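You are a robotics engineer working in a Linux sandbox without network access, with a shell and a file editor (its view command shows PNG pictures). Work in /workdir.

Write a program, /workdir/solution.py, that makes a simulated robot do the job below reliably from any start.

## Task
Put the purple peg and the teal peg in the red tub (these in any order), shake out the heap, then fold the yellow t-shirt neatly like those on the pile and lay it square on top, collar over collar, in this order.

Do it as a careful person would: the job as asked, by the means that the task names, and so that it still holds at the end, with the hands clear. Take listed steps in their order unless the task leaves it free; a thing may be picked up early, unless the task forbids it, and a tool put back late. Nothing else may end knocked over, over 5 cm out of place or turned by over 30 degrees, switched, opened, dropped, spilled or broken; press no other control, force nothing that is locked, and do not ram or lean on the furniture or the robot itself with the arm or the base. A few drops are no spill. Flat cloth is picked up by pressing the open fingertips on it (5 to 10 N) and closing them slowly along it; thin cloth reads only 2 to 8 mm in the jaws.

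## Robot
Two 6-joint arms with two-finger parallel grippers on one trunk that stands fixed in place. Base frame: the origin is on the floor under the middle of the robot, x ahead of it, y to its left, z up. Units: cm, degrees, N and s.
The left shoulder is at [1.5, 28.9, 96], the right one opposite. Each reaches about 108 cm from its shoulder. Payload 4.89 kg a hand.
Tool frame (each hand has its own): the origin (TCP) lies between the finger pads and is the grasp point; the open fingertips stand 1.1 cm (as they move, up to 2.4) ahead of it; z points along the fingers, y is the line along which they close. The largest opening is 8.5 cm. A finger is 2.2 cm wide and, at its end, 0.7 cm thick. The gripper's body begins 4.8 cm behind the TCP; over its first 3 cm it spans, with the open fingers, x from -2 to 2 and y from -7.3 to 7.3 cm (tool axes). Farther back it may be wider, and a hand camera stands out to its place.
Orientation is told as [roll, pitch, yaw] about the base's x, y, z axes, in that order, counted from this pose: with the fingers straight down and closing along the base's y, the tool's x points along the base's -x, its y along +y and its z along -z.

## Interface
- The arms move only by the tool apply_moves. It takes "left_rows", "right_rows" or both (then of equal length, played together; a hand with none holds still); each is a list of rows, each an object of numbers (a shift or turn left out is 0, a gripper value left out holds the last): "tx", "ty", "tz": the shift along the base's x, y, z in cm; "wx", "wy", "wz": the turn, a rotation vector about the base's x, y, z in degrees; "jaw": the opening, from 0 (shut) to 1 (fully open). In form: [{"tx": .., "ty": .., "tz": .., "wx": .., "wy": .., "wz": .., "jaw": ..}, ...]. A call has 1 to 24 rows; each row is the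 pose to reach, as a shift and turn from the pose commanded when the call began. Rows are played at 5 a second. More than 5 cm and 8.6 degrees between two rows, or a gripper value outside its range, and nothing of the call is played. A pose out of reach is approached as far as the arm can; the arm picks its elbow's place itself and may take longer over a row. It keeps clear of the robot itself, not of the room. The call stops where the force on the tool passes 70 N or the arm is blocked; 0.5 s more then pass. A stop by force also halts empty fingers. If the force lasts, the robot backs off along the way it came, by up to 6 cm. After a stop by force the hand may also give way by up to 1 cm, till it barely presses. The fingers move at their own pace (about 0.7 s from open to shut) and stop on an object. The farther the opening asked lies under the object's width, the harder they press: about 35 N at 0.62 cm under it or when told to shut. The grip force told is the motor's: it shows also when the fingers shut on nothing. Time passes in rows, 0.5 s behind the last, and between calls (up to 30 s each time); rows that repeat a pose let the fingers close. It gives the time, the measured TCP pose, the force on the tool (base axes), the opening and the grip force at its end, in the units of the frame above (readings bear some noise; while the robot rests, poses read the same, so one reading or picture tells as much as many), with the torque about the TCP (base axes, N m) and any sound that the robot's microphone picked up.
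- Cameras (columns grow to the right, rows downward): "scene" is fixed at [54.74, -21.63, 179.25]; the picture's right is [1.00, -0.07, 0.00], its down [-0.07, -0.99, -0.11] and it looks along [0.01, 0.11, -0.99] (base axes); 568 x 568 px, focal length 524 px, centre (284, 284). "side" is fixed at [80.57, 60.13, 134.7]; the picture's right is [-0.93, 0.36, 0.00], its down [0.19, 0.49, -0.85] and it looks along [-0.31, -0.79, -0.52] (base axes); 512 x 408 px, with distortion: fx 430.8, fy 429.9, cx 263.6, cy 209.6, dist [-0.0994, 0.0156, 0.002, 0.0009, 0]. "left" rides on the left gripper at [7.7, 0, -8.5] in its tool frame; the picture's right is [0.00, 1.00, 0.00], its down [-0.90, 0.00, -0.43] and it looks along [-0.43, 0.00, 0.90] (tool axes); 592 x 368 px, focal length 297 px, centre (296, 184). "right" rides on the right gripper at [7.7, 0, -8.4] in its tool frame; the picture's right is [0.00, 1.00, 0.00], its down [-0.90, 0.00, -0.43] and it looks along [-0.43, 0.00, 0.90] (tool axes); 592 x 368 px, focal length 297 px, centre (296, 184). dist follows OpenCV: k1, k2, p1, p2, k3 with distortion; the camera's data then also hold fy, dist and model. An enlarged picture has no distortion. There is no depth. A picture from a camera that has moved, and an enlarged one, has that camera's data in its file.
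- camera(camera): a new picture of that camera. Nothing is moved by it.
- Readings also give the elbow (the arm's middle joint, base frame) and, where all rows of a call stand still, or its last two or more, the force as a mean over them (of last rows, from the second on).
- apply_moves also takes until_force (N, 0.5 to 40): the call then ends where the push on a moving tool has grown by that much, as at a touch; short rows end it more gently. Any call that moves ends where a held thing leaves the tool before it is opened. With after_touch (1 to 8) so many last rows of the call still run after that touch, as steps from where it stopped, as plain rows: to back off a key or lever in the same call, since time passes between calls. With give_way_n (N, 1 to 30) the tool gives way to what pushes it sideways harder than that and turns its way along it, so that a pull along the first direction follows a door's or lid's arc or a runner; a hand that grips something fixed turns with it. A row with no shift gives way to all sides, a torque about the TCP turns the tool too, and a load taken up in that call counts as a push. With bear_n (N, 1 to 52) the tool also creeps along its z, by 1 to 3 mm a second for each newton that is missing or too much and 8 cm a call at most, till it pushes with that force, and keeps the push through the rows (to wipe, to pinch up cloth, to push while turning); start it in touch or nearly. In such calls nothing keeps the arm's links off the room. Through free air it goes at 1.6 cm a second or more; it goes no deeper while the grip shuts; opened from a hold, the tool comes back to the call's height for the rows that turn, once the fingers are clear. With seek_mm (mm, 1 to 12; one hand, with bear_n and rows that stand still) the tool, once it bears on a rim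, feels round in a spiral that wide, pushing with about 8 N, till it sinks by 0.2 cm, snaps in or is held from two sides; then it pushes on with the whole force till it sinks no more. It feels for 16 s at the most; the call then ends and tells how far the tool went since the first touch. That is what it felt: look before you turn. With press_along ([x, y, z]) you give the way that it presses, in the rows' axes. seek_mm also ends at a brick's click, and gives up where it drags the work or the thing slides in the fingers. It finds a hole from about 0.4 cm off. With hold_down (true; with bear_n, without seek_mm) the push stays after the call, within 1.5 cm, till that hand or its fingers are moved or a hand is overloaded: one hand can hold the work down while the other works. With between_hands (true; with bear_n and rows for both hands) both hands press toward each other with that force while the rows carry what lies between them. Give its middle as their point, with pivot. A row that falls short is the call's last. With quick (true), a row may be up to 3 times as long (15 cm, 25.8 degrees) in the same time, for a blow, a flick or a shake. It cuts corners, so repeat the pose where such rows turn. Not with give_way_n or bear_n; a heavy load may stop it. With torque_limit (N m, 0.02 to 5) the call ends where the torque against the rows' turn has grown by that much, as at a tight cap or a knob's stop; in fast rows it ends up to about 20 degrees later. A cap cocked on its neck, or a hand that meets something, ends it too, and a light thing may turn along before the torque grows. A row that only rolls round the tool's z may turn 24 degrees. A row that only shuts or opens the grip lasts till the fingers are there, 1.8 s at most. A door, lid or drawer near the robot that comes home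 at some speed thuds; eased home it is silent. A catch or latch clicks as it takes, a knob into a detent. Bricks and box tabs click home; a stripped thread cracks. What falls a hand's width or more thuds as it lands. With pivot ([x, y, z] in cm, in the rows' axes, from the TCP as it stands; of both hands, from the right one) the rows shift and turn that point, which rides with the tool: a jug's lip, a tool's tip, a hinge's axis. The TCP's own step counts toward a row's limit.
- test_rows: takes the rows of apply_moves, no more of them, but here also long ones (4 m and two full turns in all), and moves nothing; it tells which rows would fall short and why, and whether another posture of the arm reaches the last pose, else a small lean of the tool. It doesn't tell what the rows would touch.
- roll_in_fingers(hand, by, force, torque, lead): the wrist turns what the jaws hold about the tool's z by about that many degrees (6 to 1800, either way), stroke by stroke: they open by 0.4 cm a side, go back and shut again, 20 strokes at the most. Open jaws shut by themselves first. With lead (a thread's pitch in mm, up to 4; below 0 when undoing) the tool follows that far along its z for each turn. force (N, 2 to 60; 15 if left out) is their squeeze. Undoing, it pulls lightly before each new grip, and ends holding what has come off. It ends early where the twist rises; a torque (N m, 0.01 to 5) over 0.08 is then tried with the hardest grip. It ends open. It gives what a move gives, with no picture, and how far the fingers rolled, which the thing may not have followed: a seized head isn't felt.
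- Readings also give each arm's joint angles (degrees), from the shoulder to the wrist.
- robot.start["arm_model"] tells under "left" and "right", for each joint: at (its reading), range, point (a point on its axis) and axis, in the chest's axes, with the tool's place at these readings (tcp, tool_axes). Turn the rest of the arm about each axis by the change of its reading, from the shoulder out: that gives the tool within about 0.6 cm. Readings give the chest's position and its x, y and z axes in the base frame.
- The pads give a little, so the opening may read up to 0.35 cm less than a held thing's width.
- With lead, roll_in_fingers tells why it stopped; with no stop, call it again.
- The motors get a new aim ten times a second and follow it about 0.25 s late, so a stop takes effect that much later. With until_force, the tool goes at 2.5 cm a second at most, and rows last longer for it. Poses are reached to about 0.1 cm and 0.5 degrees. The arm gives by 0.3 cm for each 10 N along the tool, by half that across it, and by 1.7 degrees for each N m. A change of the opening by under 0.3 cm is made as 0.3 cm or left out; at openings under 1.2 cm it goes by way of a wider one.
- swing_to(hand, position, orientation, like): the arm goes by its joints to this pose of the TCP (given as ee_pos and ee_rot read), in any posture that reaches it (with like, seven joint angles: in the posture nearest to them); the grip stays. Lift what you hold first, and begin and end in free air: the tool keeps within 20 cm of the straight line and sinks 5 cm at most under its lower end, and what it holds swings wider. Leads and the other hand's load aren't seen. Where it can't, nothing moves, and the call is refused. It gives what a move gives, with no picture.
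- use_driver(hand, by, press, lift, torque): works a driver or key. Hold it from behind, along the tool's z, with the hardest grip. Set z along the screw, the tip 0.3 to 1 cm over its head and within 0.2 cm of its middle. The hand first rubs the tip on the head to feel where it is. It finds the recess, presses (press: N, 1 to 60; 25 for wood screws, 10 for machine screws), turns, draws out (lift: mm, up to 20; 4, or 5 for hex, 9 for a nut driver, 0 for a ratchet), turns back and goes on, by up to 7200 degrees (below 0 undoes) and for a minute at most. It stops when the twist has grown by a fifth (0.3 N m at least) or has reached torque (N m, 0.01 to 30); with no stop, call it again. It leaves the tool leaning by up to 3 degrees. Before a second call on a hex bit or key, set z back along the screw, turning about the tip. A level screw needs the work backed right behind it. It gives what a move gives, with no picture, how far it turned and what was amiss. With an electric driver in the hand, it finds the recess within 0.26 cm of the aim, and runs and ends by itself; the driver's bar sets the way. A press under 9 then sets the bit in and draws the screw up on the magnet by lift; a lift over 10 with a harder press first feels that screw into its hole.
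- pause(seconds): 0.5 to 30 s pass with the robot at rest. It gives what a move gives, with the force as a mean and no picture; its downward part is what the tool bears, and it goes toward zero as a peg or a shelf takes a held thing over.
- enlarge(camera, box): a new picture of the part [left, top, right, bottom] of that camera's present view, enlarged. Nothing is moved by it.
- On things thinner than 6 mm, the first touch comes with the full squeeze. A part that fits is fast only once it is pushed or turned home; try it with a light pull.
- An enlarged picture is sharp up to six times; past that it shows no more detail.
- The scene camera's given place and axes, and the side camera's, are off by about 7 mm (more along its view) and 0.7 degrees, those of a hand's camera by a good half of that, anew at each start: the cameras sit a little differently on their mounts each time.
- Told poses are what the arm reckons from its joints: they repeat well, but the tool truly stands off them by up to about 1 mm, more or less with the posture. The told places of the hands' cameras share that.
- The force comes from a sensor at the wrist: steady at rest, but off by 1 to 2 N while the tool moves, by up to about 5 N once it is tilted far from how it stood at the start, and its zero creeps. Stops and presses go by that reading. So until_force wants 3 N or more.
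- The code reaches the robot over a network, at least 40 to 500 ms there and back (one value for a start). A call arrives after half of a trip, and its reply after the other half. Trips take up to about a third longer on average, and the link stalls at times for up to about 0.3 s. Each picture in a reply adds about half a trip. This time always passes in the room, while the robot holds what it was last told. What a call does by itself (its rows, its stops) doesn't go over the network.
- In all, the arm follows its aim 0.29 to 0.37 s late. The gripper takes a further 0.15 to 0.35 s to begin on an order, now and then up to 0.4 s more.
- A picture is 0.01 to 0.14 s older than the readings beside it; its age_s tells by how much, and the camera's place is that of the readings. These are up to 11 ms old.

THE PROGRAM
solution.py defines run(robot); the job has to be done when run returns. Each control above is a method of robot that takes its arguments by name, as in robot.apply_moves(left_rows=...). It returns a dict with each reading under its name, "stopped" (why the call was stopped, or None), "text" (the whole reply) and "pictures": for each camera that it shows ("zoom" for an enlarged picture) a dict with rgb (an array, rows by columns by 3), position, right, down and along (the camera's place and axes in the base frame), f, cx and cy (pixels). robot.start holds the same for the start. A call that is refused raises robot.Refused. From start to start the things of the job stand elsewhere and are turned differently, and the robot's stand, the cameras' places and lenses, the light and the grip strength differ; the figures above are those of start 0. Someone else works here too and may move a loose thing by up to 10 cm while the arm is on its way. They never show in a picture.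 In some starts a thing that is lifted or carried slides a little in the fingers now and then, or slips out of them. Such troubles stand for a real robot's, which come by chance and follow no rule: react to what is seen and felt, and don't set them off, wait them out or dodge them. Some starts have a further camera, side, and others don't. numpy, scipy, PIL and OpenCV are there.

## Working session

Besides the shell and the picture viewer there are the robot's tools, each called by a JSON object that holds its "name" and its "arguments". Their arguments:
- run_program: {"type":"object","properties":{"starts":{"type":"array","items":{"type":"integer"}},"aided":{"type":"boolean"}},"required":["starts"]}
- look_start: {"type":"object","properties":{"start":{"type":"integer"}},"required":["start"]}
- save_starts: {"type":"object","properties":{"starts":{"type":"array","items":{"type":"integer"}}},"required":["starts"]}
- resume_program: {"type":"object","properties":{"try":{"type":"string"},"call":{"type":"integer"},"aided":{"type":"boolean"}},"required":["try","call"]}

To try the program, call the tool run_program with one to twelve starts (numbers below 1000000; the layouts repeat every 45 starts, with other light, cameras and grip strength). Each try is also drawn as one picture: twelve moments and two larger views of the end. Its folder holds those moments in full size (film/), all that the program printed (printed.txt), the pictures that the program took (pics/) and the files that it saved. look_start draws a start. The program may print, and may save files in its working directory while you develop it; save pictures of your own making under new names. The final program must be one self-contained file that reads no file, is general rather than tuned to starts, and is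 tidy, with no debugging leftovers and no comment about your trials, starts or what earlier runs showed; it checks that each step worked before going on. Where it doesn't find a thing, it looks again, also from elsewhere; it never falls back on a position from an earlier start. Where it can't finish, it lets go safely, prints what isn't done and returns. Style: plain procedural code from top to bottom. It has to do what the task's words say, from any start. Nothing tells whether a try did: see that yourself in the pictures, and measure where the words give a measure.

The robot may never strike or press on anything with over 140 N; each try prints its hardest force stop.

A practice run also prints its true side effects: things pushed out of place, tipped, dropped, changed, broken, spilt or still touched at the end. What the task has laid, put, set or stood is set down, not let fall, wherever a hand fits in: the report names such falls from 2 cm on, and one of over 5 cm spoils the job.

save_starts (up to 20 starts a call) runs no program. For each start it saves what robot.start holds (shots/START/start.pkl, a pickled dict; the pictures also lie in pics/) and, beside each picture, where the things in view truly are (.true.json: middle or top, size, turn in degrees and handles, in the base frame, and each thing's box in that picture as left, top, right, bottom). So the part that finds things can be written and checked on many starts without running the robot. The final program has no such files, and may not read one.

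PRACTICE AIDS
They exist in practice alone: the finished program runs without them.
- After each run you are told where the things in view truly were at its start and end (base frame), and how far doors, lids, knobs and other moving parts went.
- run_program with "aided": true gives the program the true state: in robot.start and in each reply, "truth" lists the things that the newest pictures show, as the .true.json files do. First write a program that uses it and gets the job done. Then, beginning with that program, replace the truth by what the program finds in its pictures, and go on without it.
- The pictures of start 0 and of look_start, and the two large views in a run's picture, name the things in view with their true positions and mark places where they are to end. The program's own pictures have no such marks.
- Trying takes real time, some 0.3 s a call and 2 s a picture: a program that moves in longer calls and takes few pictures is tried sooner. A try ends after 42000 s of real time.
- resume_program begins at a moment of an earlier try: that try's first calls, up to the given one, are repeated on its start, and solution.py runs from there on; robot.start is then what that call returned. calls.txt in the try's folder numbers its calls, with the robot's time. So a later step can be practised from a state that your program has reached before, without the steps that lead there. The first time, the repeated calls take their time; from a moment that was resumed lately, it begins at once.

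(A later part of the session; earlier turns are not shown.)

```bash
cd /workdir; cat src/p/1_head.py src/p/2_arm.py
```

```text
"""Put two pegs in a tub, then shake out a t-shirt, fold it and lay it on a pile.

Units are cm, degrees and N, in the robot's base frame. The pose of a hand is the
vector [x, y, z, yaw, lean_x, lean_y, opening]: where its shut fingertips are, its
roll about the fingers, which way and how far the fingers lean from straight down,
and the gap between the jaws.
"""
import cv2
import numpy as np
from scipy import ndimage
from scipy.spatial.transform import Rotation

HANDS = ("left", "right")
SIDE = {"left": 1, "right": -1}
FULL_OPENING = 8.5
FINGER_LENGTH = 2.4          # from the TCP to the shut fingertips
FINGERS_DOWN = np.diag([-1.0, 1.0, -1.0])

# The arms: the foot of each, the link lengths, and how far the wrist may be from the foot.
ARM_FOOT = {"left": np.array([6.0, 42.0, 96.0]), "right": np.array([6.0, -42.0, 96.0])}
UPPER_ARM, FOREARM, WRIST_OFFSET, WRIST_LINK, TOOL_LENGTH = 42.5, 39.2, 13.4, 10.0, 26.6
MAX_STRETCH = 80.4
MAX_ROLL = 165.0
MAX_REACH = 105.5            # of the fingertips, near the table

# Balls that cover an arm. Each row: the share of the upper arm and of the forearm, then cm
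# inward, along the wrist link, and along the tool's z, x and y, and last the radius.
BALLS = np.array(
    [[share, 0, 13.8, 0, 0, 0, 0, 9.5] for share in (0.5, 0.75, 1)]
    + [[1, 0, 1, 0, 0, 0, 0, 9.0]]
    + [[1, share, 1, 0, 0, 0, 0, 5.5] for share in (0.25, 0.45, 0.65, 0.85)]
    + [[1, 1, inward, 0, 0, 0, 0, 4.5] for inward in (-1, 6)]
    + [[1, 1, 13.4, link, 0, 0, 0, 5.7] for link in (-3, 1, 5)]
    + [[1, 1, 13.4, 10, along, 0, 0, 4.5] for along in (-3, 0.5, 4, 8, 12, 15.5)]
    + [[1, 1, 13.4, 10, 15.7, 7.7, 0, 3.3]]
    + [[1, 1, 13.4, 10, 18.8, 0, jaw, 2.7] for jaw in (-1, 1)]
    + [[1, 1, 13.4, 10, 24.4, 0, jaw, 1.0] for jaw in (-0.75, 0.75)])
LOW_BALLS = slice(6, None)   # those that can come near the table

# The map of the table top, indexed by x and y.
CELL = 0.25
MAP_CORNER = np.array([20.0, -85.0])
MAP = np.stack(np.meshgrid(np.arange(480), np.arange(600), indexing="ij"), -1) * CELL + MAP_CORNER

CRUISE = 15.0                # height over the table at which empty hands cross it
RIM_HEIGHT = 8.5             # of the tall things on the table
RIM_MARGIN = 0.5             # how far a rim may stand out beyond where it is seen
ELBOW_ROOM = 5.5             # how far a pinching hand wants to be from a rim
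HELD_WIDTH = 0.08            # shut jaws that read more than this hold something
THICKEST_CLOTH = 1.9         # and cloth reads less than this

HEAP_OPENING = 5.5
EDGE_OPENING = 4.2
FOLD_OPENING = 5.0
EDGE_CLEARANCE = 1.5         # how far outside a cloth's edge the outer finger comes down
EDGE_BITE = EDGE_OPENING - EDGE_CLEARANCE
EDGE_FOLLOW = 0.7
SLEEVE_DROP = 28.0           # how far the shirt hangs down from its sleeves
HEM_DROP = 39.5              # and from its hem
SWING_REACH = 36.0           # how far past the hem's place the hands swing
FOLD_ARCH = 0.8
FOLD_LEAN = 12.0
WIDTH_MARGIN = -0.5
TAPER = 1.5
COLLAR_SHIFT = 1.5
LENGTH_MARGIN = 0.8
LAY_DRAG = 3.0
LAY_LEAN = 15.0
CORNER_PITCH = 32.0
DRAG_PITCH = 16.0
DRAG_REACH = 108.8
DRAG_CENTRE = 2.5
LOOK_DISTANCE = 17.0
HEADING_AIM = -3.5
TURN_PER_SWERVE = 3.9
OVERSHOOT = np.array([1.1, 0.25])
AGAIN_ANGLES = [76, 72, 68]
OFF_ANGLES = [-25, -20, -15, -30, -35]
DRAG_LIFT = 10.0
DRAG_DESCENT = 1.6
PILE_ROUNDING = 0.7
COLLAR_STAND = 1.4
TOLERANCE = 2.5
PLAIN_MISFIT = 3.2
DRAG_SPREAD = 8.0            # the mean distance of a folded shirt's friction from its middle

state = {}


class Mishap(Exception):
    """A step went wrong in a way that a new attempt may mend."""


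class Missed(Mishap):
    """A pinch failed and left the shirt much as it lay."""


class GiveUp(Exception):
    """The job cannot be finished."""


# ---------------------------------------------------------------- plane geometry

def heading(angle):
    return np.array([np.cos(np.radians(angle)), np.sin(np.radians(angle))])


def angle_of(vector):
    return np.degrees(np.arctan2(vector[1], vector[0]))


def left_of(vector):
    return np.array([-vector[1], vector[0]])


def axes_of(axis):
    """The rows that turn (ahead, to the left) along this axis into x and y."""
    return np.array([axis, left_of(axis)])


def unit(vector):
    return vector / (np.linalg.norm(vector, axis=-1, keepdims=True) + 1e-9)


def wrap(angle, period=360.0):
    return (angle + period / 2) % period - period / 2


def cells(mask):
    return MAP[mask]


def map_value(layer, points):
    index = np.rint((np.asarray(points)[..., :2] - MAP_CORNER) / CELL).astype(int)
    return layer[np.clip(index[..., 0], 0, layer.shape[0] - 1), np.clip(index[..., 1], 0, layer.shape[1] - 1)]


def farthest(points, direction):
    """The middle of the few points that lie farthest in this direction."""
    if not len(points):
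        raise Mishap("the shirt does not lie as expected")
    along = points @ direction
    return points[along > along.max() - 0.35].mean(0)


def rectangle(points):
    """The smallest rectangle round the points: middle, long axis, length and width."""
    middle, (first, second), angle = cv2.minAreaRect(points.astype(np.float32))
    axis = heading(angle if first >= second else angle + 90)
    return {"middle": np.array(middle), "axis": axis, "length": max(first, second), "width": min(first, second)}


def outline(points, outward, stations):
    """How far the points reach outward at each station along the direction to its left."""
    along, across = points @ outward, points @ left_of(outward)
    return np.array([along[abs(across - station) < 0.5].max(initial=-1e3) for station in stations])


def edge_line(points, outward, one_end, other_end):
    """The straight edge on the outward side, between two points: a point of it and its normal."""
    stations = np.linspace(one_end @ left_of(outward), other_end @ left_of(outward), 33)
    reach = outline(points, outward, stations)
    along = stations - stations[16]
    slope = np.median((reach[16:] - reach[:17]) / (along[16:] - along[:17]))
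    offset = np.median(reach - slope * along)
    on_line = abs(reach - offset - slope * along) < 0.5
    if on_line.sum() > 12:
        slope, offset = np.polyfit(along[on_line], reach[on_line], 1)
    return offset * outward + stations[16] * left_of(outward), unit(outward - slope * left_of(outward))


# ---------------------------------------------------------------- the arms

def pose(place, height, yaw, lean=(0, 0), opening=0.0):
    """A pose at a height over the table."""
    return np.array([place[0], place[1], state["table"] + height, yaw, lean[0], lean[1], opening], float)


def shifted(start, by=(0, 0), up=0.0, opening=None):
    moved = start + np.array([by[0], by[1], up, 0, 0, 0, 0])
    if opening is not None:
        moved[6] = opening
    return moved


def tool_axes(poses):
    zero = np.zeros(len(poses))
    lean = Rotation.from_rotvec(np.radians(np.column_stack([poses[:, 5], -poses[:, 4], zero])))
    roll = Rotation.from_rotvec(np.radians(np.column_stack([zero, zero, poses[:, 3]])))
    return (lean * roll).as_matrix() @ FINGERS_DOWN


def finger_shortening(opening):
    """How far the fingertips draw back as the jaws open."""
    return 5.7 - np.sqrt(5.7 ** 2 - (opening / 2 - 0.5) ** 2)


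def turned_pose(tips, turn, near_yaw, opening):
    """The pose of a hand that is turned so from pointing straight down."""
    fingers = turn.apply([0, 0, -1])
    lean = unit(fingers[:2]) * np.degrees(np.arccos(np.clip(-fingers[2], -1, 1)))
    roll = Rotation.from_rotvec(np.radians([lean[1], -lean[0], 0])).inv() * turn
    return np.array([*tips, near_yaw + wrap(np.degrees(roll.as_rotvec()[2]) - near_yaw), *lean, opening])


def measured_pose(hand, near_yaw):
    reply = state["reply"]
    turn = Rotation.from_euler("xyz", reply[hand + "_ee_rot"], degrees=True)
    tips = reply[hand + "_ee_pos"] + turn.apply([0, 0, -FINGER_LENGTH])
    return turned_pose(tips, turn, near_yaw, min(reply[hand + "_width"], FULL_OPENING))


def arm_balls(hand, poses):
    """For each pose: the middles of the balls that cover the arm, and by how many cm it is
    out of reach or too near the table and the things on it."""
    axes = tool_axes(poses)
    fingers = axes[:, :, 2]
    flange = poses[:, :3] - TOOL_LENGTH * fingers - ARM_FOOT[hand]
    distance = np.maximum(np.hypot(flange[:, 0], flange[:, 1]), WRIST_OFFSET)
    bearing = np.arctan2(flange[:, 1], flange[:, 0]) + SIDE[hand] * np.arcsin(WRIST_OFFSET / distance)
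    normal = np.column_stack([-np.sin(bearing), np.cos(bearing), 0 * bearing])
    inward = -SIDE[hand] * normal
    link = unit(np.cross(fingers, normal))
    wrist = flange - WRIST_LINK * link - WRIST_OFFSET * inward
    stretch = np.linalg.norm(wrist, axis=1, keepdims=True)
    along = (UPPER_ARM ** 2 - FOREARM ** 2 + stretch ** 2) / (2 * stretch)
    elbow = unit(wrist) * along + np.cross(unit(wrist), normal) * np.sqrt(np.maximum(UPPER_ARM ** 2 - along ** 2, 0))
    knuckle = axes[:, :, 1] * (2.0 + 0.32 * poses[:, 6:])
    parts = np.stack([elbow, wrist - elbow, inward, link, fingers, axes[:, :, 0], knuckle], 1)
    balls = ARM_FOOT[hand] + BALLS[:, :7] @ parts

    roll = np.arctan2((axes[:, :, 1] * link).sum(1), (axes[:, :, 1] * np.cross(link, fingers)).sum(1))
    strain = np.maximum(stretch[:, 0] - MAX_STRETCH, 0) * 3 + np.maximum(np.degrees(abs(roll)) - MAX_ROLL, 0)
    low = balls[:, LOW_BALLS]
    gap = np.full(low.shape[:2], 99.0)
    for height, distances in state["obstacles"]:
        above = np.maximum(low[..., 2] - state["table"] - height, 0)
        gap = np.minimum(gap, np.hypot(np.maximum(map_value(distances, low), 0), above))
    return balls, strain + np.maximum(BALLS[LOW_BALLS, 7] + 0.6 - gap, 0).max(1)


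def within_reach(hand, places, radius=MAX_REACH):
    """The places, drawn toward the arm's foot where they lie too far from it."""
    offsets = places - ARM_FOOT[hand][:2]
    return ARM_FOOT[hand][:2] + offsets * np.minimum(radius / np.linalg.norm(offsets, axis=-1, keepdims=True), 1)


def overlap(balls, other_balls):
    """By how many cm the two arms come too near each other."""
    gaps = np.linalg.norm(balls[:, :, None] - other_balls[:, None], axis=-1) - BALLS[:, 7, None] - BALLS[:, 7]
    return np.maximum(-gaps.min((1, 2)), 0)


def choose(options):
    """From each hand's (poses, costs), the cheapest poses that are in reach and clear."""
    wanted = list(options)
    options = {hand: options.get(hand, (state[hand][None], np.zeros(1))) for hand in HANDS}
    balls, costs, strains, best = {}, {}, {}, {}
    for hand, (poses, cost) in options.items():
        balls[hand], strains[hand] = arm_balls(hand, poses)
        costs[hand] = cost + 40 * strains[hand]
        best[hand] = costs[hand].argmin()
    for weight in (0.3, 1, 4, 30):
        if not overlap(*[balls[hand][best[hand]][None] for hand in HANDS])[0]:
            break
        for hand, other in (HANDS, HANDS[::-1]):
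            few = np.argsort(costs[hand])[:250]
            best[hand] = few[(costs[hand][few] + weight * overlap(balls[hand][few], balls[other][best[other]][None])).argmin()]
    tight(options, balls, strains, best)  #dev
    return {hand: options[hand][0][best[hand]] for hand in wanted}


def leaning(wish, before=None):
    """Options for choose: the wished pose with any lean, the nearer the wish and the pose before the cheaper."""
    steps = np.arange(-70, 71, 5.0)
    poses = np.tile(wish, (len(steps) ** 2, 1))
    poses[:, 4:6] += np.stack(np.meshgrid(steps, steps), -1).reshape(-1, 2)
    poses = poses[np.hypot(poses[:, 4], poses[:, 5]) <= 75]
    cost = ((poses[:, 4:6] - wish[4:6]) ** 2).sum(1) / 400
    if before is not None:
        cost += ((poses[:, 4:6] - before[4:6]) ** 2).sum(1) / 600
    return poses, cost


def pitched(place, height, yaws, opening, lean=(0, 0)):
    """Options for choose: poses with both fingertips at a height, the nearer the wished lean the cheaper."""
    poses = np.array([pose(place + 0.6 * np.sin(np.radians(2 * pitch)) * heading(yaw),
                           height + 1.1 * abs(np.sin(np.radians(pitch))), yaw, pitch * heading(yaw), opening)
                      for yaw in yaws for pitch in range(-44, 61, 4)])
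    return poses, ((poses[:, 4:6] - lean) ** 2).sum(1) / 400 + (wrap(poses[:, 3] - yaws[0], 180) / 15) ** 2 + abs(poses[:, 3]) / 1e4


def with_leans(wishes):
    """A run of wished poses, each given the lean that keeps it in reach and clear."""
    goals, before = [], state
    for wish in wishes:
        before = choose({hand: leaning(wish[hand], before.get(hand)) for hand in wish})
        goals.append(before)
    return goals


def tcp_and_turn(poses):
    axes = tool_axes(poses)
    return poses[:, :3] - FINGER_LENGTH * axes[:, :, 2], Rotation.from_matrix(axes)


def rows_through(goals, pace=4.5):
    """Each hand's poses, one for each row, on straight legs through the goals."""
    now = {hand: state[hand] for hand in HANDS if any(hand in goal for goal in goals)}
    rows = {hand: [] for hand in now}
    for goal in goals:
        count = 1
        for hand in goal:
            places, turns = tcp_and_turn(np.linspace(now[hand], goal[hand], 9))
            step = np.linalg.norm(np.diff(places, axis=0), axis=1).max() / pace
            turn = np.degrees((turns[1:] * turns[:-1].inv()).magnitude()).max() / 8.2
            count = max(count, int(np.ceil(8 * max(step, turn))))
        for hand in now:
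            leg = np.linspace(now[hand], goal.get(hand, now[hand]), count + 1)[1:]
            leg[:, 6] = leg[-1, 6]
            rows[hand] += list(leg)
            now[hand] = leg[-1]
    return {hand: np.array(poses) for hand, poses in rows.items()}


def play(rows, **options):
    """Plays the rows. Returns why they ended early, or None."""
    for first in range(0, len(next(iter(rows.values()))), 24):
        arguments = {}
        for hand in rows:
            poses = np.vstack([state[hand], rows[hand][first:first + 24]])
            places, turns = tcp_and_turn(poses)
            steps = np.hstack([places[1:] - places[0], np.degrees((turns[1:] * turns[0].inv()).as_rotvec())])
            arguments[hand + "_rows"] = [dict(zip(("tx", "ty", "tz", "wx", "wy", "wz"), step)) for step in steps.tolist()]
            for row, was, opening in zip(arguments[hand + "_rows"], poses[:, 6], poses[1:, 6]):
                if opening != was:
                    row["jaw"] = float(opening / FULL_OPENING)
            state[hand] = poses[-1]
        reply = state["reply"] = state["robot"].apply_moves(**arguments, **options)
        brief(reply, len(poses) - 1, options)  #dev
        reached = {hand: measured_pose(hand, state[hand][3]) for hand in rows}
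        trouble = reply["stopped"]
        if not trouble and any(np.linalg.norm(reached[hand][:3] - state[hand][:3]) > 1.5 for hand in rows):
            trouble = "a hand fell short of its goal"
        if trouble:
            for hand in rows:
                gripping = state[hand][6] < 1.4 and reached[hand][6] < 2.4
                state[hand] = shifted(reached[hand], opening=state[hand][6] if gripping else None)
            return trouble
    return None


def move(*goals, pace=4.5):
    trouble = play(rows_through(goals, pace))
    if trouble:
        raise Mishap(trouble)


def tightness(rows):
    """The worst want of reach or room along the rows, in cm."""
    shapes = [arm_balls(hand, rows.get(hand, state[hand][None])) for hand in HANDS]
    return (overlap(shapes[0][0], shapes[1][0]) + shapes[0][1] + shapes[1][1]).max()


def parked(hand):
    return np.array([52, 36 * SIDE[hand], state["table"] + 38, 0, 0, 0, state[hand][6]])


def raised(poses):
    """The poses lifted to the height at which hands cross the table."""
    return choose({hand: leaning(shifted(low, up=max(state["table"] + CRUISE - low[2], 0))) for hand, low in poses.items()})


def travel(goal):
    """Takes hands up, across the table and down to the goal, by a way that keeps the arms apart."""
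    start, above = raised({hand: state[hand] for hand in goal}), raised(goal)
    ways = [[above]]
    for hand in goal:
        aside = shifted(start[hand], (0, 12 * SIDE[hand]))
        ways += [[{hand: above[hand]}, above], [{hand: aside}, above], [{**above, hand: parked(hand)}, above]]
    ways.append([{hand: parked(hand) for hand in goal}, above])
    ways = [distinct([start, *way, goal]) for way in ways]
    if ways[0]:
        move(*min(ways, key=lambda way: round(tightness(rows_through(way)), 1) + 0.01 * len(way)))


def distinct(goals):
    """The goals without those that change nothing."""
    now, kept = {hand: state[hand] for hand in HANDS}, []
    for goal in goals:
        if any(abs(goal[hand] - now[hand]).max() > 0.01 for hand in goal):
            kept.append(goal)
            now.update(goal)
    return kept


def feel(above, depth):
    """Lowers the shut right hand from a pose until it touches. Returns the height of what it touched."""
    travel({"left": parked("left"), "right": above})
    if not play(rows_through([{"right": shifted(above, up=-depth)}], 2.0), until_force=4):
        raise GiveUp("nothing was felt where a top was seen")
    touched = state["right"][2] - 0.7 * np.sin(np.radians(np.hypot(*above[4:6])))
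    move({"right": above})
    return touched


def holds(hand):
    return state[hand][6] < 1.4 and state["reply"][hand + "_width"] > HELD_WIDTH


def hold_cloth(hands):
    return all(holds(hand) and state["reply"][hand + "_width"] < THICKEST_CLOTH for hand in hands)


def check_grip(hands):
    if not hold_cloth(hands):
        raise Mishap("the cloth slipped out of the fingers")
```

```bash
cd /workdir; cat src/p/3_see.py src/p/4_pegs.py
```

```text
# ---------------------------------------------------------------- seeing

def tints(rgb):
    """Redness, yellowness and brightness of each pixel, as logarithms relative to the table's wood."""
    level = np.log(cv2.GaussianBlur(rgb.astype(np.float32), (0, 0), 0.7) + 6)
    tint = np.dstack([level[..., 0] - level[..., 1], level[..., 1] - level[..., 2], level[..., 1]])
    wood = (abs(tint[..., 0] - 0.2) < 0.15) & (abs(tint[..., 1] - 0.35) < 0.16) & (tint[..., 2] > 4.6)
    if wood.mean() < 0.01:
        return tint - np.float32([0.17, 0.32, 5.15])
    wood &= tint[..., 1] > np.percentile(tint[wood][:, 1], 80) - 0.08
    return tint - np.median(tint[wood], 0)


def coloured(tint, colour):
    red, yellow, bright = np.moveaxis(tint, -1, 0)
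    if colour == "wood":
        return (abs(red) < 0.16) & (yellow > -0.115) & (yellow < 0.25) & (bright > -0.9)
    if colour == "yellow":
        return (abs(red) < 0.25) & (yellow >= np.clip(0.15 - 0.4 * bright, 0.15, 0.25)) & (bright > -1.8)
    if colour == "red":
        return (red > 0.36) & (yellow > -0.4) & (bright > -2.2)
    if colour == "purple":
        return (red > 0.0) & (yellow < -0.62) & (bright > -1.8)
    if colour == "teal":
        return (red < -0.68) & (yellow > -0.48) & (bright > -1.0)
    if colour == "blue":
        return (red < -0.28) & (yellow < -0.42) & (bright > -1.3)
    return (abs(red) < 0.3) & (yellow < -0.15) & (bright > -0.3)


def photograph(hand):
    """A picture from a hand's camera, with its tints. The part that the fingers may hide is blanked."""
    picture = dict(state["robot"].camera(camera=hand)["pictures"][hand])
    keep(hand, picture)  #dev
    picture["tint"] = tints(picture["rgb"])
    rows, columns = np.indices(picture["rgb"].shape[:2])
    between_fingers = (state["reply"][hand + "_width"] / 2 - 1.0) / 10.8
    low = (rows - picture["cy"]) / picture["f"] > 0.13
    picture["tint"][low & (abs(columns - picture["cx"]) / picture["f"] > between_fingers)] = np.nan
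    return picture


def from_above(picture, height, every=1):
    """The picture's tints on the map, for things at this height over the table. Unseen cells are NaN."""
    places = MAP[::every, ::every]
    rays = np.dstack([places, np.full(places.shape[:2], state["table"] + height)]) - picture["position"]
    right, down, depth = np.moveaxis(rays @ np.column_stack([picture[axis] for axis in ("right", "down", "along")]), -1, 0)
    scale = picture["f"] / np.maximum(depth, 1e-3)
    columns, rows = np.clip(picture["cx"] + right * scale, -9, 9999), np.clip(picture["cy"] + down * scale, -9, 9999)
    return cv2.remap(picture["tint"], columns.astype(np.float32), rows.astype(np.float32), cv2.INTER_LINEAR,
                     borderValue=(np.nan,) * 3)


def blurred(layer, radius):
    return cv2.GaussianBlur(layer.astype(np.float32), (0, 0), radius / CELL)


def agreed(views, colour, share=0.5):
    """The cells that have the colour in this share of the views that show them."""
    votes = blurred(sum(coloured(view, colour) for view in views), 0.35)
    return votes > share * blurred(sum(np.isfinite(view[..., 0]) for view in views), 0.35) + 1e-3


def distance_from(mask):
    return cv2.distanceTransform((~mask).astype(np.uint8), cv2.DIST_L2, 5) * CELL


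def closed(mask, radius):
    """The mask with its gaps of this radius filled."""
    return distance_from(distance_from(mask) > radius) > radius


def patches(mask, least_area):
    """The mask's connected patches with their holes filled, largest first."""
    contours = cv2.findContours(mask.astype(np.uint8), cv2.RETR_EXTERNAL, cv2.CHAIN_APPROX_SIMPLE)[0]
    contours = [contour for contour in contours if cv2.contourArea(contour) * CELL ** 2 >= least_area]
    return [cv2.drawContours(np.zeros(mask.shape, np.uint8), [contour], 0, 1, -1) > 0
            for contour in sorted(contours, key=cv2.contourArea, reverse=True)]


def hull(mask):
    corners = cv2.convexHull(cv2.findNonZero(mask.astype(np.uint8)))
    return cv2.fillConvexPoly(np.zeros(mask.shape, np.uint8), corners, 1) > 0


def viewpoints(place, height, direction, slant=25):
    """Options for choose: poses whose camera, at this height, looks at the place along a direction."""
    poses = []
    slants = np.arange(slant, 56, 3.0)
    for each in slants:
        view = pose(place - height * np.tan(np.radians(each)) * heading(direction), height, direction,
                    (each - 16) * heading(direction), FULL_OPENING)
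        view[:3] -= tool_axes(view[None])[0] @ [7.7, 0, -8.5 - FINGER_LENGTH]
        poses.append(view)
    return np.array(poses), (slants - slant) / 10


def look(place, height=58):
    """Pictures of the place from both hands."""
    travel(choose({hand: viewpoints(place, height, -33 * SIDE[hand]) for hand in HANDS}))
    return [photograph(hand) for hand in HANDS]


def seen_free(views, blur):
    """The cells at which any view shows the bare table or the shirt."""
    return np.any([blurred(coloured(view, "wood") | coloured(view, "yellow"), blur) > 0.5 for view in views], 0)


def map_table(pictures):
    """Notes the table top, the room that is free for cloth, and the things that the hands must clear."""
    views = [from_above(picture, 0) for picture in pictures]
    free = seen_free(views, 0.6)
    for shirt in patches(agreed(views, "yellow", 0.3), 60):
        free |= hull(shirt) & (distance_from(shirt) < 3)
    for tub in patches(agreed([from_above(picture, 2.8) for picture in pictures], "red", 0.3), 40):
        free &= ~tub
    largest = patches(free, 500)
    if not largest:
        raise Mishap("the table is not in view")
    state["top"] = hull(largest[0])
    state["room"] = distance_from(~free) - distance_from(free)
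    unseen = np.all([np.isnan(view[..., 0]) for view in views], 0)
    things = ~free & (distance_from(unseen | ~state["top"]) > 1.5)
    low = distance_from(agreed(views, "red", 0.3)) < 2.5
    middling = distance_from(agreed(views, "blue", 0.3)) < 6
    state["obstacles"] = [(0.0, distance_from(state["top"]))]
    for height, part in ((3.2, things & low), (4.5, things & middling)):
        found = patches(part, 40)
        if found:
            state["obstacles"].append((height, distance_from(np.any(found, 0))))
    state["elbow room"] = np.full(free.shape, 99.0)
    solid = ~seen_free([from_above(picture, RIM_HEIGHT) for picture in pictures], 0.4)
    for tall in patches(things & ~low & ~middling, 40):
        if distance_from(~state["top"])[tall].max() > 8:
            for rim in [tall] + patches(solid & (distance_from(tall) < 6), 40):
                state["elbow room"] = np.minimum(state["elbow room"], distance_from(rim) - RIM_MARGIN)
    state["obstacles"].append((RIM_HEIGHT + 0.5, state["elbow room"]))


def survey():
    """Finds the table, its height by sight and then by touch, and returns the middle of the work."""
    state["table"] = min(state[hand][2] for hand in HANDS) - 28
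    travel({hand: np.array([46, 20 * SIDE[hand] - 4, 128, -15 * SIDE[hand], 5, -2 * SIDE[hand], FULL_OPENING])
            for hand in HANDS})
    pictures = [photograph(hand) for hand in HANDS]
    heights, mismatch = np.arange(-22, 22, 0.5), []
    for height in heights:
        first, second = [from_above(picture, height, 3) for picture in pictures]
        both = np.isfinite(first[..., 0] + second[..., 0])
        differ = sum(coloured(first, colour) != coloured(second, colour) for colour in ("wood", "red", "purple", "teal"))
        mismatch.append(differ[both].mean() if both.any() else 9)
    state["table"] += heights[ndimage.gaussian_filter1d(np.array(mismatch), 1.5).argmin()]
    note("table by sight", state["table"])  #dev
    map_table(pictures)

    bare = np.all([~coloured(from_above(picture, 0), "yellow") for picture in pictures], 0) & (state["room"] > 0)
    ease = np.minimum(distance_from(~bare), 8) - 0.05 * np.linalg.norm(MAP - [65, -10], axis=-1)
    spot = MAP.reshape(-1, 2)[ease.argmax()]
    state["table"] = feel(pose(spot, 4, 0), 9)
    note("table by touch", state["table"], spot)  #dev
    map_table(pictures)
    return pictures


def find_shirt(pictures, height, share=0.5):
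    """The shirt's cells on the map and the views that they were taken from."""
    views = [from_above(picture, height) for picture in pictures]
    found = patches(closed(agreed(views, "yellow", share), 0.8), 60)
    if not found:
        raise Mishap("the shirt is not in view")
    state["shirt"] = cells(found[0]).mean(0)
    return found[0], views


def find_folded(pictures, height):
    """The folded shirt's cells, with those of its print, which may lie along its edge."""
    shirt, views = find_shirt(pictures, height)
    away = distance_from(hull(shirt))
    votes = 0
    for picture, view in zip(pictures, views):
        *camera, above = picture["position"] - [0, 0, state["table"]]
        before_table = map_value(distance_from(~state["top"]), camera + (MAP - camera) * above / (above - height)) > 1
        painted = coloured(view, "white") & (view[..., 2] > -0.1) & (state["elbow room"] > 2) & (away < 6) & before_table
        cloth = (away < 11) & (blurred(coloured(view, "yellow") | painted, 0.2) > 0.5)
        votes += sum(patches(closed(cloth, 1.8), 60)[:1])
    return patches(blurred(votes + 0.1 * shirt, 0.5) > len(views) / 2, 60)[0]


def print_area(shirt, views, colours):
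    """How many square cm of the shirt show these colours of its print."""
    inside = (distance_from(~hull(shirt)) > 0.8) & (state["elbow room"] > 3)
    return sum((agreed(views, colour, 0.4) & inside).sum() for colour in colours) * CELL ** 2


def measure_shirt(shirt, axis):
    """The frame of a shirt, spread or folded, whose collar lies along about this axis: the middle of its
    lower edge, its axis, the body's width and length, and how far it reaches out to either side."""
    points = cells(shirt)
    low, high = np.percentile(points @ axis, (1, 99))
    high = min(low + 19, high - 3.5)
    edges = [edge_line(points, side * left_of(axis), (low + 2.5) * axis, high * axis) for side in (1, -1)]
    left = unit(edges[0][1] - edges[1][1])
    axis = -left_of(left)
    middle = (edges[0][0] + edges[1][0]) / 2
    width = (edges[0][0] - edges[1][0]) @ left
    origin = middle - np.median(outline(points - middle, -axis, np.linspace(-0.4, 0.4, 9) * width)) * axis
    length = np.sort(outline(points - origin, axis, np.arange(-8, 9, 2)))[-3]
    return {"origin": origin, "axis": axis, "width": width, "length": length, "middle": origin + length / 2 * axis,
            "sides": [((points - origin) @ (side * left)).max() for side in (1, -1)], "area": len(points) * CELL ** 2}


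def find_pile(pictures):
    for picture in pictures:
        found = patches(coloured(from_above(picture, 3), "blue") & (distance_from(state["top"]) < 3), 60)
        if found:
            return {"middle": cells(found[0]).mean(0), "height": 4.0}
    return None


def pile_pictures():
    """Pictures of the pile from two sides."""
    place, pictures = state["pile"]["middle"], []
    for direction in (-42, 42):
        direction += angle_of(place - ARM_FOOT["right"][:2])
        travel({"left": parked("left"), **choose({"right": viewpoints(place, 40, direction)})})
        pictures.append(photograph("right"))
    return pictures


def collar_end(pictures, folded, height):
    """The direction, along the rectangle of a folded shirt, of the end at which its collar shows."""
    brightness = np.nanmean([from_above(picture, height)[..., 2] for picture in pictures] + [MAP[..., 0] * 0], 0)
    detail = abs(blurred(brightness, 0.25) - blurred(brightness, 0.8))
    along = (MAP - folded["middle"]) @ folded["axis"]
    central = abs((MAP - folded["middle"]) @ left_of(folded["axis"])) < 5.5
    ahead, behind = [detail[central & (abs(end * along - folded["length"] / 2 + 4.7) < 2.3)].mean() for end in (1, -1)]
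    note("collar detail", round(ahead, 4), round(behind, 4))  #dev
    return folded["axis"] * (1 if ahead > behind else -1)


def measure_pile(pictures, height):
    """The frame of the pile's top shirt."""
    views = [from_above(picture, height - 1.0) for picture in pictures]
    found = patches(agreed(views, "blue", 0.6) & (distance_from(state["top"]) < 5), 150)
    if not found:
        raise Mishap("the pile is not in view")
    axis = collar_end(pictures, rectangle(cells(found[0])), height - 0.5)
    frame = measure_shirt(found[0], axis)
    return {**frame, "middle": frame["middle"] + COLLAR_STAND / 2 * frame["axis"], "height": height}


def locate_pile():
    """Looks at the pile until it is found where it was expected. Returns the last pictures."""
    for _ in range(3):
        pictures = pile_pictures()
        before, state["pile"] = state["pile"], measure_pile(pictures, state["pile"]["height"])
        note("pile", state["pile"]); snap("pile")  #dev
        if np.linalg.norm(state["pile"]["middle"] - before["middle"]) < 5:
            break
    return pictures


def study_pile(pictures):
    """Finds the pile, feels its height and measures its top shirt."""
    state["pile"] = search(find_pile, pictures, "pile")
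    pictures = locate_pile()
    spot = state["pile"]["middle"] - 3 * unit(state["pile"]["middle"] - ARM_FOOT["right"][:2])
    height = feel(choose({"right": leaning(pose(spot, 11, 90))})["right"], 10) - state["table"]
    state["pile"] = measure_pile(pictures, height)
    note("pile felt", state["pile"])  #dev


# ---------------------------------------------------------------- the pegs

def find_thing(pictures, colour, height, lengths, widths):
    """The rectangle of a thing of this colour and size on the table, or None."""
    for picture in pictures:
        view = from_above(picture, height)
        mask = coloured(view, colour) & (distance_from(state["top"]) < lengths[0] / 2)
        for shirt in patches(coloured(view, "yellow"), 60):
            mask &= ~hull(shirt)
        for patch in patches(closed(mask, 0.5), 3):
            thing = rectangle(cells(patch))
            whole = np.isfinite(view[distance_from(patch) < 0.8]).all()
            if whole and lengths[0] < thing["length"] < lengths[1] and widths[0] < thing["width"] < widths[1]:
                return thing
    return None


def find_peg(pictures, colour):
    return find_thing(pictures, colour, 1.0, (6, 11.5), (0.8, 4.5))


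def find_tub(pictures):
    return find_thing(pictures, "red", 2.6, (12, 19), (6.5, 13))


def search(finder, pictures, name):
    """What the finder makes of the pictures; failing that, of new ones from all over the table."""
    thing = finder(pictures)
    top = cells(state["top"])
    near = top[np.linalg.norm(top, axis=1) < 105].mean(0)
    for offset in ((0, 0), (-15, 0), (0, -22), (0, 22), (12, -10)):
        if thing is not None:
            break
        thing = finder(look(near + offset, 52))
    if thing is None:
        raise GiveUp("the %s was not found" % name)
    return thing


def in_tub(peg, tub):
    offset = peg["middle"] - tub["middle"]
    return (abs(offset @ tub["axis"]) < tub["length"] / 2 - 2.5
            and abs(offset @ left_of(tub["axis"])) < tub["width"] / 2 - 0.8)


def nearer_hand(place):
    return min(HANDS, key=lambda hand: np.linalg.norm(place - ARM_FOOT[hand][:2]))


def home_in(hand, thing, finder, height, opening):
    """Hovers over a thing and looks again until it is found right below the hand."""
    other = HANDS[1 - HANDS.index(hand)]
    for _ in range(4):
        wish = pose(thing["middle"], height, wrap(angle_of(thing["axis"]), 180), opening=opening)
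        travel({other: parked(other), **choose({hand: leaning(wish)})})
        seen = finder([photograph(hand)])
        if seen is None:
            travel(choose({hand: leaning(pose(thing["middle"] - [8, 0], 32, 0, opening=opening))}))
            seen = finder([photograph(hand)])
            if seen is None:
                break
        elif np.linalg.norm(seen["middle"] - thing["middle"]) < 2.5:
            return seen
        thing = seen
    raise Mishap("a thing is no longer where it was seen")


def put_peg_in_tub(colour, peg, tub, corner):
    hand = nearer_hand(peg["middle"])
    peg = home_in(hand, peg, lambda pictures: find_peg(pictures, colour), 9, 5.5)
    note(colour, peg); snap("peg")  #dev
    yaw = state[hand][3] + wrap(angle_of(peg["axis"]) - state[hand][3], 180)
    grasp = choose({hand: pitched(peg["middle"], 0.3, [yaw], 5.5)})[hand]
    move({hand: shifted(grasp, up=2.5)})
    if play(rows_through([{hand: grasp}], 1.0), until_force=8):
        raise Mishap("the fingers came down on something")
    move({hand: shifted(grasp, opening=1.3)})
    move({hand: shifted(state[hand], up=8)})
    if not 1.4 < state["reply"][hand + "_width"] < 2.4:
        raise Mishap("the peg is not in the fingers")

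    tub = home_in(hand, tub, find_tub, 19, 1.3)
    note("tub", tub); snap("tub")  #dev
    axis = tub["axis"] * np.sign(tub["axis"] @ heading(state[hand][3]))
    spot = tub["middle"] + corner * (1.5 * left_of(axis) + 1.8 * axis)
    over = pose(spot, 4.5, state[hand][3] + wrap(angle_of(axis) - state[hand][3]), opening=1.3)
    move({hand: over})
    play(rows_through([{hand: shifted(over, up=-3.8)}], 1.0), until_force=5)
    if state[hand][2] - state["table"] > 3.0:
        raise Mishap("the peg does not go into the tub")
    move({hand: shifted(state[hand], opening=2.6)})
    move({hand: shifted(over, up=14.5, opening=2.6)})
    return [photograph(hand)]


def put_pegs_in_tub(pictures):
    tub = search(find_tub, pictures, "red tub")
    pegs = {colour: search(lambda new: find_peg(new, colour), pictures, colour + " peg") for colour in ("purple", "teal")}
    for _ in range(6):
        outside = [colour for colour in pegs if not in_tub(pegs[colour], tub)]
        if not outside:
            return
        for colour in outside:
            try:
                put_peg_in_tub(colour, pegs[colour], tub, 1 if colour == "purple" else -1)
            except Mishap as mishap:
                note("MISHAP", mishap)  #dev
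                let_go()
                break
        pictures = look(np.mean([tub["middle"]] * 2 + [peg["middle"] for peg in pegs.values()], 0), 52)
        tub = search(find_tub, pictures, "red tub")
        pegs = {colour: search(lambda new: find_peg(new, colour), pictures, colour + " peg") for colour in pegs}
        note("pegs", [in_tub(peg, tub) for peg in pegs.values()]); snap("pegs")  #dev
    raise GiveUp("a peg would not go into the tub")
```

```bash
cd /workdir; sed -n 1,300p src/p/5_cloth.py
```

```text
# ---------------------------------------------------------------- pinching cloth

def pinch(places, across, opening, turn, follows, height, steps, lean=(0, 0)):
    """Presses each hand's open fingertips on the cloth at its place and shuts them along a direction, in so
    many steps. Each hand shifts by its follow as it shuts, and it can turn on by turn afterwards."""
    square = wrap(angle_of(across) - 90, 180)
    yaws = {hand: [yaw + twist for yaw in (square, square - 180, square + 180)
                   if abs(yaw) < 140 and abs(yaw + turn + 20 * SIDE[hand]) < 148
                   for twist in (0, -10, 10, -20, 20, -30, 30, -40, 40)] for hand in places}
    if len(places) == 1:
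        travel({hand: parked(hand) for hand in HANDS if hand not in places})
    down = choose({hand: pitched(place, height, yaws[hand] or [square], opening, lean) for hand, place in places.items()})
    rows = {}
    for hand in down:
        shut = shifted(down[hand], follows[hand], opening=0.0)
        down[hand][:3] += finger_shortening(opening) * tool_axes(down[hand][None])[0, :, 2]
        rows[hand] = np.vstack([np.linspace(down[hand], shifted(shut, opening=1.4), steps + 1)[1:], shut])
    near_rim = map_value(state["elbow room"], list(places.values())).min() < ELBOW_ROOM
    travel({hand: shifted(down[hand], up=7.0 if near_rim else 2.4) for hand in down})
    if play(rows_through([down], 0.9), until_force=28):
        state["elbow room"] -= 1.0
        raise Missed("the fingers came down on something")
    if play(rows) or not hold_cloth(down):
        raise Missed("the fingers caught no cloth")
    hand_shots("pinch", down)  #dev


def pinch_edge(grips, across, turn=0.0, opening=EDGE_OPENING, height=0.0, lean=(0, 0)):
    """Pinches the shirt's edge at each hand's grip. The outer finger sweeps the edge toward the inner one."""
    inward = {hand: across * np.sign((state["shirt"] - grips[hand]) @ across) for hand in grips}
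    pinch({hand: grips[hand] + (opening / 2 - EDGE_CLEARANCE) * inward[hand] for hand in grips}, across, opening, turn,
          {hand: EDGE_FOLLOW * opening / 2 * inward[hand] for hand in grips}, height, 4, lean)


def release(aways, opening=3.5):
    """Opens the jaws and draws each hand off the cloth in its direction."""
    move({hand: shifted(state[hand], opening=opening) for hand in aways})
    move(*with_leans([{hand: shifted(state[hand], share * aways[hand], up) for hand in aways}
                      for share, up in ((1, 0.3), (1.3, 5))]), pace=2.5)


def lowered(poses, height):
    return {hand: shifted(high, up=min(state["table"] + height - high[2], 0)) for hand, high in poses.items()}


def let_go():
    """Lowers whatever the hands hold to the table, opens them and lifts them clear."""
    holding = [hand for hand in HANDS if holds(hand)]
    if any(state[hand][2] > state["table"] + 18 for hand in holding):
        for hand in HANDS:
            if hand not in holding:
                play(rows_through([{hand: shifted(state[hand], up=3)}, {hand: parked(hand)}]))
        room = np.minimum(state["room"], 16) - 0.15 * np.linalg.norm(MAP - [70, -5], axis=-1)
        state["shirt"] = MAP.reshape(-1, 2)[room.argmax()]
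        across = state["shirt"] - np.mean([state[hand][:2] for hand in holding], 0)
        over = {hand: shifted(state[hand], across) for hand in holding}
        play(rows_through(with_leans([over, lowered(over, 10)]), 3.0))
    if any(state[hand][2] > state["table"] + 3 for hand in holding):
        play(rows_through(with_leans([lowered({hand: state[hand] for hand in holding}, 2)]), 1.0), until_force=5)
    shut = [hand for hand in HANDS if state[hand][6] < 1.4]
    if shut:
        play(rows_through([{hand: shifted(state[hand], opening=4.0) for hand in shut}]))
    play(rows_through([raised({hand: state[hand] for hand in HANDS})]))


def persist(step, *arguments):
    """Runs a step that begins with a look at the shirt, and runs it again after a missed pinch."""
    for _ in range(2):
        try:
            return step(*arguments)
        except Missed as missed:
            note("MISSED", missed)  #dev
            let_go()
    return step(*arguments)


def see_shirt(height, share=0.5):
    return find_shirt(look(state["shirt"]), height, share)


# ---------------------------------------------------------------- shaking out

def find_site(footprint, reached, angles, wish):
    """The place and direction on the table at which a footprint has room and the hands reach their
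    points. All are given as (ahead, to the left); reached lists (hand, point, radius)."""
    origins = MAP[::4, ::4].reshape(-1, 2)
    origins = origins[np.linalg.norm(origins - wish, axis=1) < 30]
    best = (np.inf, None, None)
    for angle in angles:
        frame = axes_of(heading(angle))
        room = map_value(state["room"], origins[:, None] + footprint @ frame).min(1)
        cost = np.maximum(2.0 - room, 0) ** 2 + 0.04 * np.linalg.norm(origins - wish, axis=1) + abs(angle - angles[0]) / 10
        for hand, point, radius in reached:
            places = origins + point @ frame
            cost += np.maximum(np.linalg.norm(places - ARM_FOOT[hand][:2], axis=1) - radius, 0) ** 2 / 30
            cost += np.maximum(ELBOW_ROOM - map_value(state["elbow room"], places), 0) ** 2 / 8
        if cost.min() < best[0]:
            best = (cost.min(), origins[cost.argmin()], frame[0])
    note("site", best[0], best[1], angle_of(best[2]))  #dev
    return best[1:]


def covering(profile):
    """Points all over a symmetric shape, given as (ahead, half width) pairs."""
    stations, halves = np.transpose(profile)
    return np.array([(ahead, share * np.interp(ahead, stations, halves))
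                     for ahead in np.union1d(stations, np.arange(stations[0], stations[-1], 3))
                     for share in np.linspace(-1, 1, 11)])


def pair(middle, axis, span, height, yaws, lean=0.0):
    """Poses for two hands that hold an edge square to the axis."""
    return {hand: pose(middle + SIDE[hand] * span / 2 * left_of(axis), height, yaws[hand], lean * axis) for hand in HANDS}


def hand_span():
    return np.linalg.norm(state["left"][:2] - state["right"][:2])


def hand_turn(places, axis):
    """By how much the line between the hands must turn to lie square to the axis."""
    return wrap(angle_of(left_of(axis)) - angle_of(places["left"][:2] - places["right"][:2]))


def draw_taut(goal):
    """Moves the hands toward a goal until the cloth between them pulls."""
    check_grip(HANDS)
    play(rows_through([goal], 0.5), until_force=3)
    check_grip(HANDS)


def hang_and_shake(middle, axis, drop, loose, widest):
    """Lifts the pinched shirt clear of the table, draws it taut between the hands and shakes it.
    Returns the hands' yaws."""
    start, span = (state["left"][:2] + state["right"][:2]) / 2, hand_span()
    turn = hand_turn(state, axis)
    loose = max(loose, span - 1)
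    widest = max(widest, loose + 3)
    wishes = []
    for share, rise in ((0, 0.25), (0.15, 0.55), (0.4, 0.8), (0.7, 1)):
        wishes.append(pair(start + share * (middle - start), heading(angle_of(axis) - (1 - share) * turn),
                           span + share * (loose - span), rise * (drop + 3),
                           {hand: state[hand][3] + share * turn for hand in HANDS}))
    yaws = {hand: state[hand][3] + turn for hand in HANDS}
    *goals, highest = with_leans(wishes + [pair(middle, axis, widest, drop + 14, yaws)])
    taut = {hand: shifted(highest[hand], up=-11) for hand in HANDS}
    move(*goals, {hand: shifted(taut[hand], -SIDE[hand] * (widest - loose) / 2 * left_of(axis)) for hand in HANDS})
    draw_taut(taut)
    high, = with_leans([{hand: shifted(state[hand], up=11) for hand in HANDS}])
    if play({hand: np.repeat([high[hand], state[hand]] * 2, (2, 2, 2, 4), 0) for hand in HANDS}, quick=True):
        raise Mishap("the shake was cut short")
    check_grip(HANDS)
    fixed_shots("hang")  #dev
    return yaws


def pinch_heap(points, axis):
    """Pinches a heap at the two ends of its longest span, for holding it square to the axis."""
    angle = max(range(-135, 45, 3), key=lambda each: np.ptp(points @ heading(each)))
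    places = {}
    for hand in HANDS:
        end = farthest(points, -SIDE[hand] * heading(angle))
        places[hand] = points[np.linalg.norm(points - end, axis=1) < 5].mean(0)
    note("ends", places)  #dev
    pinch(places, left_of(heading(angle)), HEAP_OPENING, hand_turn(places, axis), dict.fromkeys(HANDS, (0, 0)), 0.2, 0)


def pinch_sleeves(points, frame, axis):
    """Pinches a spread shirt by its sleeves, for holding it square to the axis."""
    upper = points[(points - frame["origin"]) @ frame["axis"] > 0.55 * frame["length"]]
    grips = {hand: farthest(upper, (-0.3, SIDE[hand]) @ axes_of(frame["axis"])) for hand in HANDS}
    note("sleeves", grips)  #dev
    pinch_edge(grips, left_of(frame["axis"]), hand_turn(grips, axis))


def shake_by_ends(frame):
    """Takes the heap by its ends, or a shirt with a known frame by its sleeves, shakes it and lays it down
    sideways. Returns the direction of the free edge."""
    shirt = see_shirt(0.5, 0.85)[0]
    snap("heap", shirt)  #dev
    start = SLEEVE_DROP - 3
    origin, axis = find_site(covering([(3, 10), (10, 15), (start - 8, 16.5), (start - 0.5, 16.5)]),
                             [("right", (start, -21), 98), ("right", (0, -20), 96), ("left", (0, 20), 78)],
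                             [90, 86, 82, 94], state["shirt"] - [2, 19])
    if frame:
        pinch_sleeves(cells(shirt), frame, axis)
    else:
        pinch_heap(cells(shirt), axis)
    yaws = hang_and_shake(origin + start * axis, axis, SLEEVE_DROP, 0 if frame else 32, 44)
    move(*with_leans([pair(origin + ahead * axis, axis, hand_span() - slack, height, yaws)
                      for ahead, height, slack in ((start - 5, SLEEVE_DROP - 8, 0.5), (10, 10.5, 1), (0, 2.0, 2))]), pace=3.5)
    release(dict.fromkeys(HANDS, -0.5 * axis), 5.0)
    state["shirt"] = origin + 12 * axis
    return axis


def shake_by_hem(outward):
    """Takes the shirt by the corners of the hem that lies outward, shakes it and swings it out face down,
    with the hem toward the robot. Returns the direction of the collar."""
    shirt, views = see_shirt(0.5)
    snap("lay1", shirt)  #dev
    note("print", *[print_area(shirt, views, (colour,)) for colour in ("red", "teal", "blue", "white")])  #dev
    face_up = print_area(shirt, views, ("red",)) < print_area(shirt, views, ("teal", "white")) + 1
    corners = [farthest(cells(shirt), heading(angle_of(outward) + turn)) for turn in (38, -38)]
    along = unit(corners[0] - corners[1])
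    grips = dict(zip(HANDS if face_up else HANDS[::-1], (corners[0] - 1.5 * along, corners[1] + 1.5 * along)))
    hem, axis = find_site(covering([(-2.5, 8), (-0.5, 16), (2, 17), (6, 16), (19, 15.5), (24, 19), (30, 23), (36, 23), (41, 10)]),
                          [(hand, (ahead, aside * SIDE[hand]), 97) for hand in HANDS
                           for ahead, aside in ((SWING_REACH, 14), (32, 20), (3, 15.5))],
                          [0, -4, 4, -8, 8, -12, 12, -16, 16], state["shirt"] - [20, -7])
    note("hem", corners, face_up)  #dev
    pinch_edge(grips, left_of(along), hand_turn(grips, axis))
    yaws = hang_and_shake(hem + (SWING_REACH - 26) * axis, axis, HEM_DROP, 24, 32)

    far, landed = with_leans([pair(hem + SWING_REACH * axis, axis, hand_span(), HEM_DROP + 5.5, yaws, 15),
                              pair(hem + EDGE_BITE * axis, axis, hand_span() - 1, 1.3, yaws, 20)])
    move({hand: shifted(far[hand], -26 * axis, -3) for hand in HANDS})
    rows = {}
    for hand in HANDS:
        throw = [shifted(far[hand], back * axis, up) for back, up in ((-18, -2), (-8, -1), (0, 0), (-1, -7), (-4, -14))]
        rows[hand] = np.vstack([throw, np.linspace(throw[-1], landed[hand], 10)[1:]])
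    note("swing", far, landed, [arm_balls(hand, rows[hand])[1].max() for hand in HANDS])  #dev
    if play(rows, quick=True):
        raise Mishap("the swing was cut short")
    check_grip(HANDS)
    release(dict.fromkeys(HANDS, -1.5 * axis))
    state["shirt"] = hem + 20 * axis
    return axis


def lies_flat(shirt, frame):
    """Whether the body has its full length, and its full width all the way up from the hem."""
    points, left, stations = cells(shirt) - frame["origin"], left_of(frame["axis"]), np.arange(2.5, 20, 2.5)
    widths = outline(points, left, -stations) + outline(points, -left, stations)
    note("widths", widths)  #dev
    return widths.min() > 0.63 * frame["length"] and frame["length"] > 1.2 * frame["width"]


def shake_out():
    """Shakes the shirt out until it lies flat and face down. Returns its cells and its frame."""
    frame = None
    for _ in range(4):
        try:
            axis = persist(shake_by_hem, persist(shake_by_ends, frame))
            shirt, views = see_shirt(0.5)
            frame = measure_shirt(shirt, axis)
            note("frame", frame); snap("lay2", shirt)  #dev
            if _ < FORCE_REDO: continue  #dev
            if lies_flat(shirt, frame) and print_area(shirt, views, ("teal", "white")) < 15:
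                return shirt, frame
        except Mishap as mishap:
            note("MISHAP", mishap)  #dev
            let_go()
            frame = None
    raise GiveUp("the shirt would not lie flat")


# ---------------------------------------------------------------- folding

def carry_over(grips, line, outward, rests):
    """Carries the edge that was pinched at the grips in an arch across a line, to rest at each hand's height."""
    wishes = []
    for angle in (35, 70, 105, 145, 180):
        wish, share = {}, angle / 180
        for hand, grip in grips.items():
            radius = max((grip - line) @ outward - EDGE_BITE, 1.0)
            beyond = (state[hand][:2] - line) @ outward
            slack = np.interp(radius, (4, 10), (-0.5, 0.6))
            aside = radius * heading(angle)[0] + (beyond - radius) * max(1 - 2 * share, 0) + slack * share
            wish[hand] = pose(within_reach(hand, state[hand][:2] + (aside - beyond) * outward),
                              FOLD_ARCH * radius * heading(angle)[1] + rests[hand] * min(1.6 * share + 0.3, 1),
                              state[hand][3], FOLD_LEAN * share * outward)
        wishes.append(wish)
    move(*with_leans(wishes), pace=3.0)
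    check_grip(grips)
    hand_shots("fold", grips)  #dev
    release(dict.fromkeys(grips, -3.0 * outward), 3.0)


def side_grips(shirt, frame, far_hand, outward):
    """Where to take a side of the shirt: its sleeve by the far hand, and by the other hand near the hem,
    where there is room."""
    points = cells(shirt)
    ahead = (points - frame["origin"]) @ frame["axis"]
    edge = np.array([farthest(points[abs(ahead - station) < 0.6], outward) for station in np.arange(2.4, 6)])
    low = edge[np.minimum(map_value(state["elbow room"], edge), ELBOW_ROOM).argmax()]
    sleeve = farthest(points[ahead > frame["length"] / 2], unit(outward + 0.3 * frame["axis"])) - 0.5 * frame["axis"]
    return {hand: sleeve if hand == far_hand else low for hand in HANDS}


def fold_side(shirt, frame, far_hand, line, outward, layers):
    """Folds what lies beyond a line in across it. Returns the shirt's cells afterwards."""
    for attempts_left in range(4, -1, -1):
        grips = side_grips(shirt, frame, far_hand, outward)
        grips = {hand: grip for hand, grip in grips.items() if (grip - line) @ outward > 2.2}
        note("side", far_hand, grips, line, outward)  #dev
        if not grips:
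            return shirt
        if not attempts_left:
            raise Mishap("a side of the shirt would not fold in")
```

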